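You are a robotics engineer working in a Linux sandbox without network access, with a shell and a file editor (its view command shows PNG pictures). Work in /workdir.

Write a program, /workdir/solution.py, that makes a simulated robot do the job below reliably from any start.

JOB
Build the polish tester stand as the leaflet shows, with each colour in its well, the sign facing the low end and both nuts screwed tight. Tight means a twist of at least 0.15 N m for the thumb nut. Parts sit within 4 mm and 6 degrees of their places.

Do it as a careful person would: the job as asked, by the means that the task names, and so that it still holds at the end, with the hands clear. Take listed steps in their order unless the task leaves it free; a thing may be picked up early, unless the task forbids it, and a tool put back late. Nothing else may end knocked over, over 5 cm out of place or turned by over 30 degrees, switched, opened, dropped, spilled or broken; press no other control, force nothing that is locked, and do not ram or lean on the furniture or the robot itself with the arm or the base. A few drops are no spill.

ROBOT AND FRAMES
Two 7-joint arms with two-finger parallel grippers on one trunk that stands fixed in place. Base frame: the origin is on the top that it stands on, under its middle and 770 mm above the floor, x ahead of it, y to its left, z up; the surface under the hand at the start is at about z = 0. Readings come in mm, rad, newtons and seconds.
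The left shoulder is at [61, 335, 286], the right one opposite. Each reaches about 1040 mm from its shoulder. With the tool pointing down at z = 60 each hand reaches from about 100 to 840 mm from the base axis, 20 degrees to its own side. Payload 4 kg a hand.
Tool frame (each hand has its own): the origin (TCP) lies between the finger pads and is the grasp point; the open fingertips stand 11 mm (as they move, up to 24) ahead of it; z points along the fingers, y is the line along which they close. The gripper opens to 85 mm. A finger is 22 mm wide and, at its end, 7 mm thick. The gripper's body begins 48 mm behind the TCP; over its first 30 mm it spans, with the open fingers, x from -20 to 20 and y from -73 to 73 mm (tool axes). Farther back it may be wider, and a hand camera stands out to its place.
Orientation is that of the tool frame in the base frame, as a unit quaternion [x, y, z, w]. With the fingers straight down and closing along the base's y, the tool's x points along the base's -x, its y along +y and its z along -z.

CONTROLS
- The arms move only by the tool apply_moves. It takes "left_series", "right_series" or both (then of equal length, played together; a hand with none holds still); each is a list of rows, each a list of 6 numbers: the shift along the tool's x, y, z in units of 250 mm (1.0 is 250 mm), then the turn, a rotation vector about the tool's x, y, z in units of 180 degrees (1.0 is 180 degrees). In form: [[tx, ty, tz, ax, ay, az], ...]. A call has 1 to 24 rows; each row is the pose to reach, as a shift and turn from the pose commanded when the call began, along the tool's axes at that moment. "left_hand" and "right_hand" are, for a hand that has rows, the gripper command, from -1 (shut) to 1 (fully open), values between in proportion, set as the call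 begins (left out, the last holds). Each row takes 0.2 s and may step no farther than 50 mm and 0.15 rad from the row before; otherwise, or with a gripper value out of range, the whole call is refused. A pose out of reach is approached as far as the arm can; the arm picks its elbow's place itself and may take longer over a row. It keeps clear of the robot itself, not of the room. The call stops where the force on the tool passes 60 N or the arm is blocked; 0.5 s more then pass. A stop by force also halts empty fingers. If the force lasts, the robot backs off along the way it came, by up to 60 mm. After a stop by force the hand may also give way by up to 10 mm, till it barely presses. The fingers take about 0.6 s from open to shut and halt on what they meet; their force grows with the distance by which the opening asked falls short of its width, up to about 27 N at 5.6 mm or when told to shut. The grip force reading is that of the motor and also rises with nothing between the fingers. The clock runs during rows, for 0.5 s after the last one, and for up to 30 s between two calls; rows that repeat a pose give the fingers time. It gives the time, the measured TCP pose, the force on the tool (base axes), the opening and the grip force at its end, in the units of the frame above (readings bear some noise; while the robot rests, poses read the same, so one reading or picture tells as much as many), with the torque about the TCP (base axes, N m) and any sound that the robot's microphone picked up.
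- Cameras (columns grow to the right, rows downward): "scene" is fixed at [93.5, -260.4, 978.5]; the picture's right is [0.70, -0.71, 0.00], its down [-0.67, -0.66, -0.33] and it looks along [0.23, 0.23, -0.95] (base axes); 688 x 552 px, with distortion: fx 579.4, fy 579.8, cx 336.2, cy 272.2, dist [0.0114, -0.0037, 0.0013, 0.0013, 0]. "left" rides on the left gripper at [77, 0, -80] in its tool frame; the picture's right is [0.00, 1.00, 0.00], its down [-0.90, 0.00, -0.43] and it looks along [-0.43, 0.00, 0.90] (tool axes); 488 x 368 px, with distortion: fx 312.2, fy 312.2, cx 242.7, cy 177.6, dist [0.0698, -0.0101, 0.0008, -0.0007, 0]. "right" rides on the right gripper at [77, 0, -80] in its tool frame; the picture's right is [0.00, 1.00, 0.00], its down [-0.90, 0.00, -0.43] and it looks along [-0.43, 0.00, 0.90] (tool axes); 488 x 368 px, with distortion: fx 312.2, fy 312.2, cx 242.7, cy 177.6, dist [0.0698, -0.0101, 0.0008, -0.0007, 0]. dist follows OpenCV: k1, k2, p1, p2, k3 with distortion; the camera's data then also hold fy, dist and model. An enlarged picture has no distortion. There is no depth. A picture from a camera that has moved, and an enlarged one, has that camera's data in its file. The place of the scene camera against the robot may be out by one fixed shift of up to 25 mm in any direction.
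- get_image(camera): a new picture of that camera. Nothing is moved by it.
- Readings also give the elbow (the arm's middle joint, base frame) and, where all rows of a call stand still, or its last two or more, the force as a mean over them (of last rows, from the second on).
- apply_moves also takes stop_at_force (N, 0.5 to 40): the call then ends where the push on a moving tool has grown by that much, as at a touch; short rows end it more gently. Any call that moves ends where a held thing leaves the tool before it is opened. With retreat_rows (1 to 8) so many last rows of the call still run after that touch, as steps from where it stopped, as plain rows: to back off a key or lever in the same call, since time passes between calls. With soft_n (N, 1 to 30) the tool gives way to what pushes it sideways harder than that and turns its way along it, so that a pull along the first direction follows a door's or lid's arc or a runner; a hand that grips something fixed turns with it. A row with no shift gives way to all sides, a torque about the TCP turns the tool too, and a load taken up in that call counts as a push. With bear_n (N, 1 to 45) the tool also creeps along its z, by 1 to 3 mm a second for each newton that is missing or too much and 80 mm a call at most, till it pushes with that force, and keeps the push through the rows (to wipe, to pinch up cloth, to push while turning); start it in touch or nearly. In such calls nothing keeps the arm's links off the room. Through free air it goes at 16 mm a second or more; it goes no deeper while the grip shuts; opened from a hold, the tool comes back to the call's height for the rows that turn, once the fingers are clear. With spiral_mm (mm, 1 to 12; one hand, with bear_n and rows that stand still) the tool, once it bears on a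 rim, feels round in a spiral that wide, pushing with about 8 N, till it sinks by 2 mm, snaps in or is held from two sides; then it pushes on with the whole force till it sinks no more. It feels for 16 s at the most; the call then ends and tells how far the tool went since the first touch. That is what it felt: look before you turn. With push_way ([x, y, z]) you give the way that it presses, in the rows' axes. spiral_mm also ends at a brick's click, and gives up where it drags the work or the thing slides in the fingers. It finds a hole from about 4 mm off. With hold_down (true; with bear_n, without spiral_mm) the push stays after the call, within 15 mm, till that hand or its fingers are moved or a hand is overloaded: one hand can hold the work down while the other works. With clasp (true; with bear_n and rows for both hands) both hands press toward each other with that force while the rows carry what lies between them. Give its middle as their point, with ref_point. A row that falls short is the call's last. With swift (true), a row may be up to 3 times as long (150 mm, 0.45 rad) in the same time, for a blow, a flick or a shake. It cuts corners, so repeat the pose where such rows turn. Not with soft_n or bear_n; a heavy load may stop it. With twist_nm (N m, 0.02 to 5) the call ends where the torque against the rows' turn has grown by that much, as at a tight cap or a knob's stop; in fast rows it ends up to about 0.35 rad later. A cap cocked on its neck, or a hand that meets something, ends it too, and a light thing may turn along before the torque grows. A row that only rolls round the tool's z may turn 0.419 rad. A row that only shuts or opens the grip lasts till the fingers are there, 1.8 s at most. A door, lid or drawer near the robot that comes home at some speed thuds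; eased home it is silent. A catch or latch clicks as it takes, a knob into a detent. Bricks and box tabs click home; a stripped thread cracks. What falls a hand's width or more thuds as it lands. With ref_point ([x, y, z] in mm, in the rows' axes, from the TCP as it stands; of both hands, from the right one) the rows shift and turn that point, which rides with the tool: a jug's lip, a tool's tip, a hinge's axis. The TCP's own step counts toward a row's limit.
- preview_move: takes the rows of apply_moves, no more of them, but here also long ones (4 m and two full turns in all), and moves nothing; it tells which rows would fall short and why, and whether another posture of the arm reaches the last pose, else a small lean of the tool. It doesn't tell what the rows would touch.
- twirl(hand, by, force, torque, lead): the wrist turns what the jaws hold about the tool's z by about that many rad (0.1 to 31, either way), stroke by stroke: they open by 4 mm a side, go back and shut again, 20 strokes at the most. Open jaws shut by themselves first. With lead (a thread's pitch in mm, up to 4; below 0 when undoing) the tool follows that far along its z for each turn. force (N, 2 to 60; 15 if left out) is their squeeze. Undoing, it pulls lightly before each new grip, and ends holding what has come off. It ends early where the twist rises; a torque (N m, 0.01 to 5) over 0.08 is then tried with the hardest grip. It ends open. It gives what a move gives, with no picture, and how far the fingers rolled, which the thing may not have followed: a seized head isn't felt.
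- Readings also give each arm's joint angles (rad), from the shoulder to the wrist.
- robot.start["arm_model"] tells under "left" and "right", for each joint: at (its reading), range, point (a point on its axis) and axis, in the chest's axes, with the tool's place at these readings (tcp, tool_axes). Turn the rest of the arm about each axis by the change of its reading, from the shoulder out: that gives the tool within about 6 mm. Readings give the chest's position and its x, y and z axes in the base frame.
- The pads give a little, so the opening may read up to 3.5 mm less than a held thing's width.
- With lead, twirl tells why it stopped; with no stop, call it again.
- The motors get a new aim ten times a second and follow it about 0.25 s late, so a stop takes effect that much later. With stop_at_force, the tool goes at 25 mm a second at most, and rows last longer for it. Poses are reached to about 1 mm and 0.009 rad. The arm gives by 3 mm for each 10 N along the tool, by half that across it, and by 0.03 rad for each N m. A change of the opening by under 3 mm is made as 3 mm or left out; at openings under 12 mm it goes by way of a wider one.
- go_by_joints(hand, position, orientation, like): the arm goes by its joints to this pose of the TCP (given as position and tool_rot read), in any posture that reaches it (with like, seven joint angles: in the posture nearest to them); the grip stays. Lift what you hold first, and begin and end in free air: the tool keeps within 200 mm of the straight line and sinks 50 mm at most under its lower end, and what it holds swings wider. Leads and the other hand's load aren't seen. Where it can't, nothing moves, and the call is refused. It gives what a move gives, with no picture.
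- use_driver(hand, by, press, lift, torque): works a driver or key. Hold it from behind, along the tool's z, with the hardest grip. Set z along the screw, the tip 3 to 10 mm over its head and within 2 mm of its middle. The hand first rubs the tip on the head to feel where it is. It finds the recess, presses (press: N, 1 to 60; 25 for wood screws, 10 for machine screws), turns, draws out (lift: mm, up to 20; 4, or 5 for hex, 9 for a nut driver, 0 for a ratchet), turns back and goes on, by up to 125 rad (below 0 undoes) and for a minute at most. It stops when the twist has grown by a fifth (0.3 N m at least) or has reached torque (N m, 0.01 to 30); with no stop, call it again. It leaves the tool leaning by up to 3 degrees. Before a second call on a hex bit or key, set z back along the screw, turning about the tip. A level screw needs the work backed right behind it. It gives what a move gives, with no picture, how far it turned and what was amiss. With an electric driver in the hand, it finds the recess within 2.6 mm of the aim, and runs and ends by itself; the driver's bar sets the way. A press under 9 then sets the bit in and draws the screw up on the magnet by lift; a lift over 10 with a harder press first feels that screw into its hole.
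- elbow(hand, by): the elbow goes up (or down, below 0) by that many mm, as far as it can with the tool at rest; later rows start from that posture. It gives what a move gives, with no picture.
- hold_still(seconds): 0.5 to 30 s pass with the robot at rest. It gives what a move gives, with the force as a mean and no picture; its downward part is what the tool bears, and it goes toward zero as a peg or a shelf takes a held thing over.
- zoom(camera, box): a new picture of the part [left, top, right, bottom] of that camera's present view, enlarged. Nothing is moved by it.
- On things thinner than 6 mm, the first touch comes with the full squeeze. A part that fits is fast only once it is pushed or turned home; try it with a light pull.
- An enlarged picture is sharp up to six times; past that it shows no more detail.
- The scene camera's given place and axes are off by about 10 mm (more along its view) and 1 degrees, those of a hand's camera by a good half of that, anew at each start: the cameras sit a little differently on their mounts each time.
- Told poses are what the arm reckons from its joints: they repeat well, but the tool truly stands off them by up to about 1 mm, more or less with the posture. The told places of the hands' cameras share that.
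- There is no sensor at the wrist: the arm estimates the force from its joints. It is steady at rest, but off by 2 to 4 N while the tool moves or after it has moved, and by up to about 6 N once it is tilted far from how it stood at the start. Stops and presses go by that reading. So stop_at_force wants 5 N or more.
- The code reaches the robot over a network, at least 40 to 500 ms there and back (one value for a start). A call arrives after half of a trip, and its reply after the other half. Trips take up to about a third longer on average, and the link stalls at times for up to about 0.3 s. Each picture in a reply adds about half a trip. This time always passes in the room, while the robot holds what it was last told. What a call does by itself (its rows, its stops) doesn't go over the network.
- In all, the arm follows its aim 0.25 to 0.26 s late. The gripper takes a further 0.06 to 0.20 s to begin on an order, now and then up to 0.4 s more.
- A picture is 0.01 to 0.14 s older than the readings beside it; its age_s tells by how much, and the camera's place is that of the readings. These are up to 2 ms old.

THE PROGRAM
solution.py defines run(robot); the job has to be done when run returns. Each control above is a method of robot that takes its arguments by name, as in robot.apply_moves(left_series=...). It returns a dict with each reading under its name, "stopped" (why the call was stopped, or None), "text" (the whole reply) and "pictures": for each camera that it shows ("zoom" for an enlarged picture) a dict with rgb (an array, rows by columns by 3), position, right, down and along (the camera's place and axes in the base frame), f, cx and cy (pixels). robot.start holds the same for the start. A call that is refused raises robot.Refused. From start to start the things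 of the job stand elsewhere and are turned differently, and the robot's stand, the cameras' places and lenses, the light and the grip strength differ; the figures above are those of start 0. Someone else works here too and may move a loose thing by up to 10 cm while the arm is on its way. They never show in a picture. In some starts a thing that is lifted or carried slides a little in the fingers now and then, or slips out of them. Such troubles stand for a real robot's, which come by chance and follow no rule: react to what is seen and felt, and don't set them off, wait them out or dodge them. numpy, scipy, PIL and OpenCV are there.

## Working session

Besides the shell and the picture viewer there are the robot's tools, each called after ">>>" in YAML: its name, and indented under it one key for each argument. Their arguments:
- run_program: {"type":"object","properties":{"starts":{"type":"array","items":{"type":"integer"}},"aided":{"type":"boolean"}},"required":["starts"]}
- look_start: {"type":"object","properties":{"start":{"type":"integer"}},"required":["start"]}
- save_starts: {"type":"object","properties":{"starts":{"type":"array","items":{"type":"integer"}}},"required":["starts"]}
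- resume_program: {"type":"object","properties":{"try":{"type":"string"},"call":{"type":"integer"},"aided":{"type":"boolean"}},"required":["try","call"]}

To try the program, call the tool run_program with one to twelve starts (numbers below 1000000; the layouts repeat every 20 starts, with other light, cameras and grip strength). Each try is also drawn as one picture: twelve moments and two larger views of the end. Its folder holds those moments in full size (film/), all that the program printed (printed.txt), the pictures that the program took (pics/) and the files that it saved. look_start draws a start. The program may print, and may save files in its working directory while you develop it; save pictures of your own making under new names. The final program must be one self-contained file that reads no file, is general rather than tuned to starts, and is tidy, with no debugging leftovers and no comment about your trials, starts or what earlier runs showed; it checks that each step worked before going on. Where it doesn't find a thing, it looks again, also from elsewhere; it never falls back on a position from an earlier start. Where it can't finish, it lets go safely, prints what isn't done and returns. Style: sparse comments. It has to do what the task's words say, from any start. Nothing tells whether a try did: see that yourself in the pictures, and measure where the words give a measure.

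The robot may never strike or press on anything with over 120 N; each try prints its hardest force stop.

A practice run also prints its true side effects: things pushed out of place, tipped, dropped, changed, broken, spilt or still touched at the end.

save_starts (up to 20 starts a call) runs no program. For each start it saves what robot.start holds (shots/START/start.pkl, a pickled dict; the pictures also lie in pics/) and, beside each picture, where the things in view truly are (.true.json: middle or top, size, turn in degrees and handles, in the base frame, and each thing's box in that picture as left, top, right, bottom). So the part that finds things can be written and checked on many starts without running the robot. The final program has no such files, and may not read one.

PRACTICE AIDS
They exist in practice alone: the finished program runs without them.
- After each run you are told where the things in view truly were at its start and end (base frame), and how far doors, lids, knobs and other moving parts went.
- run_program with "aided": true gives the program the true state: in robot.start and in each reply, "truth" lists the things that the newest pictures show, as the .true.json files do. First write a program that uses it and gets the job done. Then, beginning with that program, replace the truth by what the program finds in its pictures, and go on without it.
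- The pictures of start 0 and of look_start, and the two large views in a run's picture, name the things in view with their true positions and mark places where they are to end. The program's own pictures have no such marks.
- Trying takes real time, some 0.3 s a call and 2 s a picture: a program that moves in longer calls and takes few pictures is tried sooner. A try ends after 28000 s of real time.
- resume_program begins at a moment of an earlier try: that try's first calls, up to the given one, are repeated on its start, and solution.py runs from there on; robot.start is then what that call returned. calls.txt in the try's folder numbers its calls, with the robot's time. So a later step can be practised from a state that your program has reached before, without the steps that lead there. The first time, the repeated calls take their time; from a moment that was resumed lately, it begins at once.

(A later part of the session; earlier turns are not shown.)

```bash
cd /workdir && wc -l src/*.py && ls runs | tail -20
```

```text
    90 src/a_geom.py
   213 src/b_shapes.py
   216 src/c_fit.py
   230 src/d_find.py
   355 src/e_scene.py
   236 src/f_arm.py
   139 src/g_plan.py
   582 src/h_job.py
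  2061 total
015_start62
015_start64
015_start67
016_start66
016_start77
016_start79
016_start80
017_start66
017_start77
017_start80
018_start66
019_start66
020_start103
020_start104
020_start105
020_start113
021_start100
021_start115
021_start117
021_start118
```

```bash
cd /workdir && cat src/a_geom.py src/b_shapes.py
```

```text
from collections import Counter
from contextlib import suppress
from functools import cached_property, lru_cache

import cv2
import numpy as np
from scipy.ndimage import uniform_filter
from scipy.spatial.transform import Rotation
from scipy.stats import qmc

HANDS = ("left", "right")
UP = np.array([0.0, 0.0, 1.0])
rad = np.radians


# ---------------------------------------------------------------- geometry

def unit(v):
    v = np.asarray(v, float)
    return v / (np.linalg.norm(v, axis=-1, keepdims=True) + 1e-12)


def wrap(a):
    return (a + np.pi) % (2 * np.pi) - np.pi


def pose(p=(0, 0, 0), R=np.eye(3)):
    T = np.eye(4)
    T[:3, :3], T[:3, 3] = R, p
    return T


def turn(w):
    return Rotation.from_rotvec(w).as_matrix()


def turn_of(R):
    return Rotation.from_matrix(R[..., :3, :3]).as_rotvec()


def rx(a):
    return pose(R=turn([a, 0, 0]))


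def ry(a):
    return pose(R=turn([0, a, 0]))


def rz(a):
    return pose(R=turn([0, 0, a]))


def at(x=0.0, y=0.0, z=0.0):
    return pose((x, y, z))


def inv(T):
    return pose(-T[:3, :3].T @ T[:3, 3], T[:3, :3].T)


def carry(T, P):
    """Points P (n, 3) taken through one pose or a stack of poses."""
    return np.asarray(P, float) @ np.swapaxes(T[..., :3, :3], -1, -2) + T[..., None, :3, 3]


def place(T, p):
    return T[:3, :3] @ np.asarray(p, float) + T[:3, 3]


def heading(T):
    return np.arctan2(T[1, 0], T[0, 0])


def apart(A, B):
    """Distance (mm) and angle (rad) between two poses."""
    return np.linalg.norm(A[:3, 3] - B[:3, 3]), np.linalg.norm(turn_of(A[:3, :3].T @ B[:3, :3]))


def between(A, B, s):
    w = turn_of(A[:3, :3].T @ B[:3, :3])
    return pose(A[:3, 3] * (1 - s) + B[:3, 3] * s, A[:3, :3] @ turn(w * s))


def swing_to(a, b):
    """The smallest turn, as a rotation vector, that takes direction a to direction b."""
    n = np.cross(a, b)
    return unit(n) * np.arctan2(np.linalg.norm(n, axis=-1), np.sum(a * b, axis=-1))[..., None]


DOWN = rx(np.pi)


# ---------------------------------------------------------------- shapes (mm, origin under the part)

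def box(x0, x1, y0, y1, z0, z1):
    return np.array([[x0, y0, z0], [x1, y1, z1]], float)


def mirrored(*boxes):
    return list(boxes) + [box(-b[1, 0], -b[0, 0], b[0, 1], b[1, 1], b[0, 2], b[1, 2]) for b in boxes]


def box_distance(P, B):
    """Signed distance of points (..., 3) from boxes (m, 2, 3), as (..., m)."""
    d = np.abs(P[..., None, :] - B.mean(1)) - (B[:, 1] - B[:, 0]) / 2
    return np.linalg.norm(np.maximum(d, 0), axis=-1) + np.minimum(d.max(-1), 0)


def ring(n):
    a = np.arange(n) * 2 * np.pi / n
    return np.c_[np.cos(a), np.sin(a), np.zeros(n)]


class Shape:
    """Boxes, solids turned about an upright axis (x, y, [(radius, z), ...]) and round holes (x, y, z, radius, facing)."""

    def __init__(self, boxes=(), turned=(), holes=()):
        self.boxes = np.array(boxes, float).reshape(-1, 2, 3)
        self.turned = [(np.array([x, y, 0.0]), np.array(p, float)) for x, y, p in turned]
        self.holes = holes
        drums = [(c[0], c[1], (a[0] + b[0]) / 2, a[1], b[1]) for c, p in self.turned for a, b in zip(p, p[1:]) if b[1] > a[1]]
        self.drums = np.array(drums, float).reshape(-1, 5)
        self.hull = np.array([*self.boxes, *(box(x - r, x + r, y - r, y + r, a, b) for x, y, r, a, b in drums)])
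        self.lo, self.hi = self.hull[:, 0].min(0), self.hull[:, 1].max(0)
        self.middle, self.radius = (self.lo + self.hi) / 2, np.linalg.norm(self.hi - self.lo) / 2

    def distance(self, P):
        x, y, r, a, b = self.drums.T
        u, v = np.hypot(P[..., :1] - x, P[..., 1:2] - y) - r, np.abs(P[..., 2:] - (a + b) / 2) - (b - a) / 2
        d = np.hypot(np.maximum(u, 0), np.maximum(v, 0)) + np.minimum(np.maximum(u, v), 0)
        return np.concatenate([box_distance(P, self.boxes), d], -1).min(-1)

    @cached_property
    def edges(self):
        """Samples of the edges: place, direction and the normals of the two faces that meet there."""
        out, E = [], np.eye(3)
        for b in self.boxes:
            for k in range(3):
                i, j = (k + 1) % 3, (k + 2) % 3
                n = max(1, int((b[1, k] - b[0, k] - 2) / min(3, (b[1, k] - b[0, k]) / 5 + 0.5)))
                for si, sj in ((0, 0), (0, 1), (1, 0), (1, 1)):
                    P = np.zeros((n, 3))
                    P[:, k] = b[0, k] + 1 + (np.arange(n) + 0.5) / n * (b[1, k] - b[0, k] - 2)
                    P[:, i], P[:, j] = b[si, i], b[sj, j]
                    u, v = E[i] * (2 * si - 1), E[j] * (2 * sj - 1)
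                    free = np.all([self.distance(P + 0.2 * w) > 0 for w in (u + v, u - v, v - u)], 0)
                    out += [(p, E[k], u, v) for p in P[free]]
        for x, y, z, r, facing in self.holes:
            out += [((x, y, z) + r * d, np.cross(UP, d), facing * UP, -d) for d in ring(int(16 + r))]
        for c, profile in self.turned:
            normals = self.profile_normals(profile)
            for (r, z), a, b in zip(profile[1:], normals, normals[1:]):
                out += [(c + r * d + z * UP, np.cross(UP, d), a[0] * d + a[1] * UP, b[0] * d + b[1] * UP) for d in ring(int(12 + 2 * r))]
        return np.array(out)

    @staticmethod
    def profile_normals(profile):
        d = np.diff(profile, axis=0)
        return unit(np.c_[d[:, 1], -d[:, 0]])

    def outline(self, eye):
        """Edge samples that face an eye (in the shape's frame), the flanks of turned solids included."""
        E = self.edges
        facing = np.einsum("nkj,nj->nk", E[:, 2:], unit(eye - E[:, 0]))
        sharp = np.sum(E[:, 2] * E[:, 3], 1) < 0.65
        out = [E[(facing.max(1) > 0.05) & (sharp | (facing.min(1) < 0.05))]]
        for c, profile in self.turned:
            e = eye - c
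            for a, b, n in zip(profile, profile[1:], self.profile_normals(profile)):
                cos = (a[0] * n[0] - (e[2] - a[1]) * n[1]) / (np.hypot(e[0], e[1]) * n[0] + 1e-9)
                if abs(cos) < 0.97 and b[1] - a[1] > 2:
                    k = int(np.linalg.norm(b - a) / 1.5)
                    S = a + (b - a) * ((np.arange(k) + 0.5) / k)[:, None]
                    for sign in (-1, 1):
                        angle = np.arctan2(e[1], e[0]) + sign * np.arccos(cos)
                        d = np.array([np.cos(angle), np.sin(angle), 0])
                        along, normal = unit((b - a)[0] * d + (b - a)[1] * UP), n[0] * d + n[1] * UP
                        out.append(np.array([(c + r * d + z * UP, along, normal, normal) for r, z in S]))
        return np.concatenate(out)

    def hides(self, P, eye, grow=0.0):
        """Whether the shape stands between each point and the eye, all in its own frame."""
        D = eye - P
        D[np.abs(D) < 1e-6] = 1e-6
        hidden = np.zeros(len(P), bool)
        if len(self.boxes):
            a = (self.boxes[:, 0] - grow - P[:, None]) / D[:, None]
            b = (self.boxes[:, 1] + grow - P[:, None]) / D[:, None]
            near, far = np.minimum(a, b).max(-1), np.maximum(a, b).min(-1)
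            hidden |= (np.minimum(far, 1) > np.maximum(near, 0)).any(1)
        for x, y, r, z0, z1 in self.drums:
            Q, DD = P[:, :2] - (x, y), (D[:, :2] ** 2).sum(1)
            mid = -(Q * D[:, :2]).sum(1) / DD
            half = np.sqrt(np.maximum(mid ** 2 - ((Q ** 2).sum(1) - (r + grow) ** 2) / DD, 0))
            a, b = (z0 - grow - P[:, 2]) / D[:, 2], (z1 + grow - P[:, 2]) / D[:, 2]
            hidden |= np.minimum(np.minimum(mid + half, np.maximum(a, b)), 1) > np.maximum(np.maximum(mid - half, np.minimum(a, b)), 0)
        return hidden

    def silhouette(self):
        """Sets of points whose convex hulls together make up the shape."""
        corners = [np.array(np.meshgrid(*b.T)).reshape(3, -1).T for b in self.boxes]
        return corners + [np.r_[(x, y, a) + r * ring(10), (x, y, b) + r * ring(10)] for x, y, r, a, b in self.drums]

    @cached_property
    def skin(self):
        """Points spread just under the surface."""
        P = qmc.Halton(3, scramble=False).random(6000) * (self.hi - self.lo) + self.lo
        depth = -self.distance(P)
        return P[(depth > 1.5) & (depth < 5)][:70]


SPAN = 74.0          # slots, pegs and studs lie this far to each side of the stand's middle
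WELLS, WELL_Z = (-45.0, 0.0, 45.0), 3.0
PEG_Y, STEP_Z = (-43.0, 9.0), (34.0, 68.0)
NOTCH_Y, NOTCH_Z, POST_Y, POST_Z, STUD_Z = 26.0, 40.7, 55.0, 150.0, 169.2
FLOOR_Z, RAIL_Z, BOARD_Z = 14.0, 28.0, 8.0

BASE = Shape([box(-99.3, 99.3, -81.4, 81.4, 0, 13.2)] + mirrored(
    box(59.6, 68.7, -75.8, 75.8, 13, RAIL_Z), box(79.4, 88.4, -75.8, 75.8, 13, RAIL_Z),
    box(68.7, 79.4, -75.8, -67.2, 13, RAIL_Z), box(68.7, 79.4, 67.2, 75.8, 13, RAIL_Z)))
SIDE = Shape(
    [box(-5, 5, -67, -17, 0, STEP_Z[0]), box(-5, 5, -17, 21.6, 0, STEP_Z[1]), box(-5, 5, 21.6, 30.4, 0, NOTCH_Z),
     box(-5, 5, 30.4, 43, 0, STEP_Z[1]), box(-5, 5, 43, 67, 0, POST_Z)],
    [(0, y, [(3.5, z), (3.5, z + 12.2), (2.3, z + 14.4), (0, z + 14.4)]) for y, z in zip(PEG_Y, STEP_Z)]
    + [(0, POST_Y, [(3, POST_Z), (3, STUD_Z - 1), (2, STUD_Z), (0, STUD_Z)])])
BRACE = Shape([box(-88, 88, -4, 4, 8.2, 35), box(-68.3, 68.3, -4, 4, 0, 8.2)] + mirrored(box(79.7, 88, -4, 4, 0, 8.2)))
TRAY = Shape([box(-87, 87, -22, 22, 0, 15)],
             holes=[(x, 0, 15, 16.2, 1) for x in WELLS] + [(x, 0, z, 4, f) for x in (-SPAN, SPAN) for z, f in ((15, 1), (0, -1))])
SIGN = Shape([box(-87, 87, -11, 11, 0, 8), box(-40.2, 40.2, -4, 4, 8, 56)], holes=[(x, 0, 8, 4, 1) for x in (-SPAN, SPAN)])
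BOTTLE = Shape(turned=[(0, 0, [(0, 0), (14.2, 0), (15.5, 1.5), (15.5, 29), (14.8, 32.5), (12.8, 35.8), (9.5, 38), (7, 38.5),
                               (7, 40), (9.2, 40), (8.8, 72), (0, 72)])])
NUT = Shape(turned=[(0, 0, [(0, 0), (7.8, 0), (7.8, 3), (12.6, 6), (12.8, 15), (10.8, 19.5), (0, 19.5)])], holes=[(0, 0, 0, 3.8, -1)])

BOARDS = Shape([box(-100, 100, -140, 140, 0, BOARD_Z)]), Shape([box(-120, 120, -130, 130, 0, BOARD_Z)])
LEAFLET = Shape([box(-210, 210, 0, 320, 0, 6)])
RACKS = {SIDE: Shape(mirrored(box(6, 14, -67, 67, 0, 13))),
         BRACE: Shape(mirrored(box(24, 56, 4.5, 14, 0, 13), box(24, 56, -14, -4.5, 0, 13)))}

HAND = Shape([box(-22, 22, -66, 66, -95, -48), box(55, 100, -22, 22, -108, -66), box(-66, 0, -24, 24, -122, -70)],
             [(0, 0, [(0, -320), (46, -320), (46, -85), (0, -85)])])
LINK = Shape(turned=[(0, 0, [(0, -50), (55, -50), (55, 390), (0, 390)])])
SHOULDER_POST = Shape(turned=[(0, 0, [(0, 0), (52, 0), (52, 350), (0, 350)])])
MAST = Shape([box(-100, 88, -55, 55, 0, 110), box(-300, 15, -20, 20, 0, 1000)])
CLUTTER = Shape([box(-900, 900, 140, 600, 0, 345), box(-900, 900, 235, 600, 0, 620)])     # past a board's edge, at the table's ends
SHELF = Shape([box(-900, 240, -400, 400, 785, 1100)])
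WALL = Shape([box(-900, 900, 0, 300, 0, 1000)])

# The ways a thing can lie on a level top, the usual one first.
UPRIGHT, QUARTER = np.eye(4), np.pi / 2
RESTS = {SIDE: [UPRIGHT, ry(QUARTER), ry(-QUARTER)],
         BRACE: [UPRIGHT, rx(QUARTER)],
         TRAY: [UPRIGHT, rx(QUARTER), rx(np.pi)],
         SIGN: [UPRIGHT, rx(rad(-98)), rx(rad(98))],
         BOTTLE: [UPRIGHT, ry(QUARTER), ry(rad(70)), ry(rad(50))],
         NUT: [UPRIGHT, ry(QUARTER), ry(np.pi)]}
# The ways in which it may be set down to be taken anew.
STANCES = {shape: rests if shape in (SIDE, SIGN) else [UPRIGHT, ry(QUARTER)] for shape, rests in RESTS.items()}
ROUND, PLATES = (BOTTLE, NUT), (BASE, LEAFLET, *BOARDS)


def resting(shape, R):
    """The pose in which the shape, turned by R, rests on z = 0 with its middle over the origin."""
    x, y, _ = place(R, shape.middle)
    return at(-x, -y, -carry(R, shape.edges[:, 0])[:, 2].min()) @ R


def nearest_twin(shape, T, like):
    """Of the poses that look the same as T, the one nearest to another."""
    M = T[:3, :3].T @ like[:3, :3]
    a = np.arctan2(M[1, 0] - M[0, 1], M[0, 0] + M[1, 1])
    return T if shape is SIDE else T @ rz(a if shape in ROUND else np.pi * (abs(a) > QUARTER))


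class Body:
    """A shape at pose T, which is None while its place isn't known. A part's slot is where it belongs in the base's frame."""

    def __init__(self, shape, T=None, colour=None, name=None):
        self.shape, self.T, self.colour, self.name = shape, T, colour, name
        self.slot, self.mates, self.last, self.threaded = UPRIGHT, [], None, False

    @property
    def middle(self):
        return place(self.T, self.shape.middle)

    @property
    def frame(self):
        """Level axes at the body's middle."""
        return pose(self.middle)

    @property
    def points(self):
        return carry(self.T, self.shape.edges[:, 0])

    @property
    def heights(self):
        z = self.points[:, 2]
        return z.min(), z.max()

    def gap_to(self, P):
        return self.shape.distance(carry(inv(self.T), P)).min()

    def forget(self):
        self.last, self.T = self.middle, None
```

```bash
cd /workdir && cat src/c_fit.py
```

```text
# ---------------------------------------------------------------- pictures and fitting

def fingertip(gap):
    """How far ahead of the TCP the fingers end at this opening."""
    return np.interp(gap, [0, 20, 40, 60, 75, 85], [24, 23.5, 21.7, 18.3, 14.5, 11])


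def camera_pose(picture):
    axes = np.array([picture[k] for k in ("right", "down", "along")]).T
    return pose(picture["position"], Rotation.from_matrix(axes).as_matrix())


@lru_cache
def finger_shape(gap):
    """The fingers and their links at one opening, as they stand in a picture's way."""
    g, z = gap / 2, fingertip(gap)
    one = [box(-11, 11, g + 1.2, g + 7, z - 38, z), box(-8, 8, g + 2, g + 15, z - 45, z - 8), box(-20, 20, g + 0.5, g + 34, z - 70, z - 38)]
    return Shape(one + [np.sort(b * (1, -1, 1), 0) for b in one])


class View:
    """One picture without distortion. T is the camera's pose; blinds are the pieces of the arms that may stand in its way."""

    def __init__(self, picture, mount, blinds):
        self.f, self.centre = picture["f"], np.array([picture["cx"], picture["cy"]])
        self.rgb = np.asarray(picture["rgb"], np.uint8)
        self.size = np.array(self.rgb.shape[1::-1])
        self.told = camera_pose(picture)
        self.T = self.told @ mount
        self.blinds = blinds
        self.smooth = cv2.GaussianBlur(np.sqrt(self.rgb.astype(np.float32) + 8) * 24, (0, 0), 0.8)
        self.odds = None

    def project(self, P):
        Q = (P - self.T[:3, 3]) @ self.T[:3, :3]
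        return self.f * Q[..., :2] / np.maximum(Q[..., 2:], 1) + self.centre

    def on_level(self, uv, z):
        D = np.c_[(np.atleast_2d(uv) - self.centre) / self.f, np.ones(len(np.atleast_2d(uv)))] @ self.T[:3, :3].T
        return self.T[:3, 3] + D * ((z - self.T[2, 3]) / np.minimum(D[:, 2], -1e-3))[:, None]

    def pull(self, P, normal):
        """How fast (px per mm) points move along their normals in the picture as they move in space."""
        Q = (P - self.T[:3, 3]) @ self.T[:3, :3]
        return (self.f / Q[:, 2:] * np.c_[normal, -np.sum(normal * Q[:, :2], 1) / Q[:, 2]]) @ self.T[:3, :3].T

    def pixel(self, p):
        """The size in mm of a pixel at point p."""
        return (p - self.T[:3, 3]) @ self.T[:3, 2] / self.f

    def sees(self, P, bodies, own=None, border=3):
        uv = self.project(P)
        seen = np.all((uv > border) & (uv < self.size - 1 - border), 1)
        eye = self.T[:3, 3]
        for b in [*bodies, *self.blinds]:
            if seen.any():
                rays = unit(P[seen] - eye)
                if np.linalg.norm(np.cross(rays, b.middle - eye), axis=1).min() > b.shape.radius + 3:
                    continue
            back = inv(b.T)
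            seen[seen] = ~b.shape.hides(carry(back, P[seen]), place(back, eye), -0.3 if b is own else 1.5 if b in self.blinds else 0.8)
        return seen

    def edges_of(self, body, bodies):
        """The body's visible edge samples: points in its own frame and their outward normals in the picture."""
        E = body.shape.outline(place(inv(body.T), self.T[:3, 3]))
        R, P = body.T[:3, :3], carry(body.T, E[:, 0])
        out = (E[:, 2] + E[:, 3]) @ R.T
        grounded = (P[:, 2] < 9.5) & (out[:, 2] < -0.5)
        keep = ~grounded & self.sees(P + 0.15 * out, [body] + [b for b in bodies if b is not body], body)
        E, P, out = E[keep], P[keep], out[keep]
        uv = self.project(P)
        along = self.project(P + E[:, 1] @ R.T) - uv
        normal = unit(along[:, ::-1] * (1, -1))
        normal *= np.where(np.sum((self.project(P + out) - uv) * normal, 1) < 0, -1, 1)[:, None]
        keep = np.linalg.norm(along, axis=1) * self.pixel(body.middle) > 0.25
        return E[keep, 0], normal[keep]

    def strength(self, uv, normal, offsets):
        """How sharply the colour changes across each edge sample, at these offsets (px) along its normal."""
        total = 0
        for side in (-1.5, 0, 1.5):
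            Q = (uv + side * normal[:, ::-1] * (1, -1))[:, None] + np.asarray(offsets)[:, None] * normal[:, None]
            total = total + sample(self.smooth, Q + 0.7 * normal[:, None]) - sample(self.smooth, Q - 0.7 * normal[:, None])
        return np.linalg.norm(total, axis=-1) / 3

    def match(self, uv, normal, reach):
        """For each edge sample, the offset (px) of the likeliest edge within reach, and a weight for it."""
        offsets = np.arange(-np.ceil(reach) - 1, np.ceil(reach) + 1.1, 0.5)
        S = self.strength(uv, normal, offsets)
        peak = (S[:, 1:-1] > S[:, :-2]) & (S[:, 1:-1] >= S[:, 2:])
        merit = peak * S[:, 1:-1] / (S[:, 1:-1] + 30) * np.exp(-0.5 * (offsets[1:-1] / (0.7 * reach)) ** 2)
        k, n = merit.argmax(1) + 1, np.arange(len(uv))
        a, b, c = S[n, k - 1], S[n, k], S[n, k + 1]
        found = offsets[k] + 0.25 * (a - c) / np.minimum(a - 2 * b + c, -1e-6)
        return np.where(merit.max(1) > 0, found, 0), (merit.max(1) > 0) * b ** 2 / (b ** 2 + 14 ** 2)


def sample(image, uv):
    flat = np.asarray(uv, np.float32).reshape(-1, 2)
    grid = np.zeros((-(-max(len(flat), 1) // 1024) * 1024, 2), np.float32)
    grid[:len(flat)] = flat
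    got = cv2.remap(image, grid.reshape(-1, 1024, 2), None, cv2.INTER_LINEAR, borderMode=cv2.BORDER_REPLICATE)
    return got.reshape(-1, *image.shape[2:])[:len(flat)].reshape(*np.shape(uv)[:-1], *image.shape[2:])


def moved(frame, motion):
    return frame @ pose(motion[:3], turn(motion[3:])) @ inv(frame)


def motion_rows(frame, P, pull):
    return np.c_[pull @ frame[:3, :3], np.cross(P - frame[:3, 3], pull) @ frame[:3, :3]]


class Freedom:
    """A rigid motion that a fit may give to some bodies or views: shifts (mm) and turns (degrees) in a frame, with their spreads."""

    def __init__(self, things, frame, shift, tilt):
        self.things = list(things)
        self.frames = dict(zip(map(id, self.things), frame if isinstance(frame, list) else [frame] * len(self.things)))
        self.spread = np.r_[np.broadcast_to(shift, 3), rad(np.broadcast_to(tilt, 3))] + 1e-6
        self.moved = np.zeros(6)

    def rows(self, thing, P, pull):
        if id(thing) not in self.frames:
            return np.zeros((len(P), 6))
        return motion_rows(self.frames[id(thing)], P, pull)

    def apply(self, step):
        self.moved += step
        for thing in self.things:
            thing.T = moved(self.frames[id(thing)], step) @ thing.T


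def pair_edges(views, bodies, others, reach):
    """Model edge samples paired with picture edges found within reach (mm)."""
    pairs = []
    for view in views:
        for body in bodies:
            X, normal = view.edges_of(body, [*bodies, *others])
            if len(X):
                uv, pixel = view.project(carry(body.T, X)), view.pixel(body.middle)
                offset, weight = view.match(uv, normal, max(1.5, reach / pixel))
                pairs.append((view, body, X, normal, uv + offset[:, None] * normal, weight, max(0.5, 0.4 * reach / pixel)))
    return pairs


def adjust(pairs, freedoms, rounds=3, trust=1.0):
    """Robust least squares over the freedoms. Returns the covariance of their motions."""
    prior = np.concatenate([f.spread for f in freedoms]) ** -2.0
    H = np.diag(prior)
    for _ in range(rounds):
        H, g = np.diag(prior), -prior * np.concatenate([f.moved for f in freedoms])
        for view, body, X, normal, target, weight, scale in pairs:
            P = carry(body.T, X)
            miss, pull = np.sum((target - view.project(P)) * normal, 1), view.pull(P, normal)
            J = np.hstack([f.rows(body, P, pull) - f.rows(view, P, pull) for f in freedoms])
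            w = weight / (1 + (miss / (scale * trust)) ** 2) / (2 * scale) ** 2
            H, g = H + J.T * w @ J, g + J.T @ (w * miss)
        for f, step in zip(freedoms, np.linalg.solve(H, g).reshape(-1, 6)):
            f.apply(step)
    return np.linalg.inv(H)


def fit(views, bodies, freedoms, others=(), reaches=(3, 1.5, 0.8, 0.5)):
    for reach in reaches:
        covariance = adjust(pair_edges(views, bodies, others, reach), freedoms)
    return covariance


def agreement(views, body, others=(), within=0.5):
    """The share of the body's visible edge samples that lie on a picture edge, and their number. Edges of all directions count alike."""
    shares, counts = [0.0], [1e-9]
    for view, _, X, normal, target, weight, _ in pair_edges(views, [body], others, 1.5 * within):
        hits = weight * (np.abs(np.sum((target - view.project(carry(body.T, X))) * normal, 1)) < max(1.0, within / view.pixel(body.middle)))
        angle = np.arctan2(normal[:, 1], normal[:, 0])
        group = np.rint((angle - np.angle(np.exp(2j * angle).sum()) / 2) / (np.pi / 4)) % 4
        for k in set(group):
            shares.append(hits[group == k].mean())
            counts.append(np.sum(group == k))
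    return np.average(shares, weights=np.minimum(counts, 25)), sum(counts)


def likeness(views, body, others=(), within=0.5):
    """The agreement in each picture, averaged by how much of the body shows there."""
    shares, counts = np.array([agreement([view], body, others, within) for view in views]).T
    return shares @ np.minimum(counts, 40) / (np.minimum(counts, 40).sum() + 5)


def snap(views, bodies, frame, motions, others=()):
    """Tries these small motions (n, 6) of the bodies in a frame and keeps the one that puts most edges on picture edges."""
    score = np.zeros(len(motions), np.float32)
    for view in views:
        for body in bodies:
            X, normal = view.edges_of(body, [*bodies, *others])
            X, normal = X[::1 + len(X) // 200], normal[::1 + len(X) // 200]
            if len(X):
                P = carry(body.T, X)
                slide = motions.astype(np.float32) @ motion_rows(frame, P, view.pull(P, normal)).T.astype(np.float32)
                reach = int(min(np.abs(slide).max(), 90)) + 2
                S = view.strength(view.project(P), normal, np.arange(-reach, reach + 1.0))
                S = cv2.GaussianBlur(S / (S + 25), (0, 1), max(0.5, 0.4 / view.pixel(body.middle)))
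                index = np.clip(slide + (reach + 0.5), 0, 2 * reach).astype(np.int32) + np.arange(len(X), dtype=np.int32) * (2 * reach + 1)
                score += S.take(index).sum(1)
    size = np.abs(motions / (np.abs(motions).max(0) + 1e-9)).max(1)
    best = motions[np.argmax(score * (1 - 0.03 * size))]
    for body in bodies:
        body.T = moved(frame, best) @ body.T


def lattice(x=(0, 1), y=(0, 1), z=(0, 1), roll=(0, 1), pitch=(0, 1), yaw=(0, 1)):
    """All motions within (range, step) of each shift (mm) and turn (degrees)."""
    axes = [np.arange(-int(r / s), int(r / s) + 1) * s for r, s in (x, y, z, roll, pitch, yaw)]
    return np.stack(np.meshgrid(*axes), -1).reshape(-1, 6) * np.r_[1, 1, 1, rad([1, 1, 1])]
```

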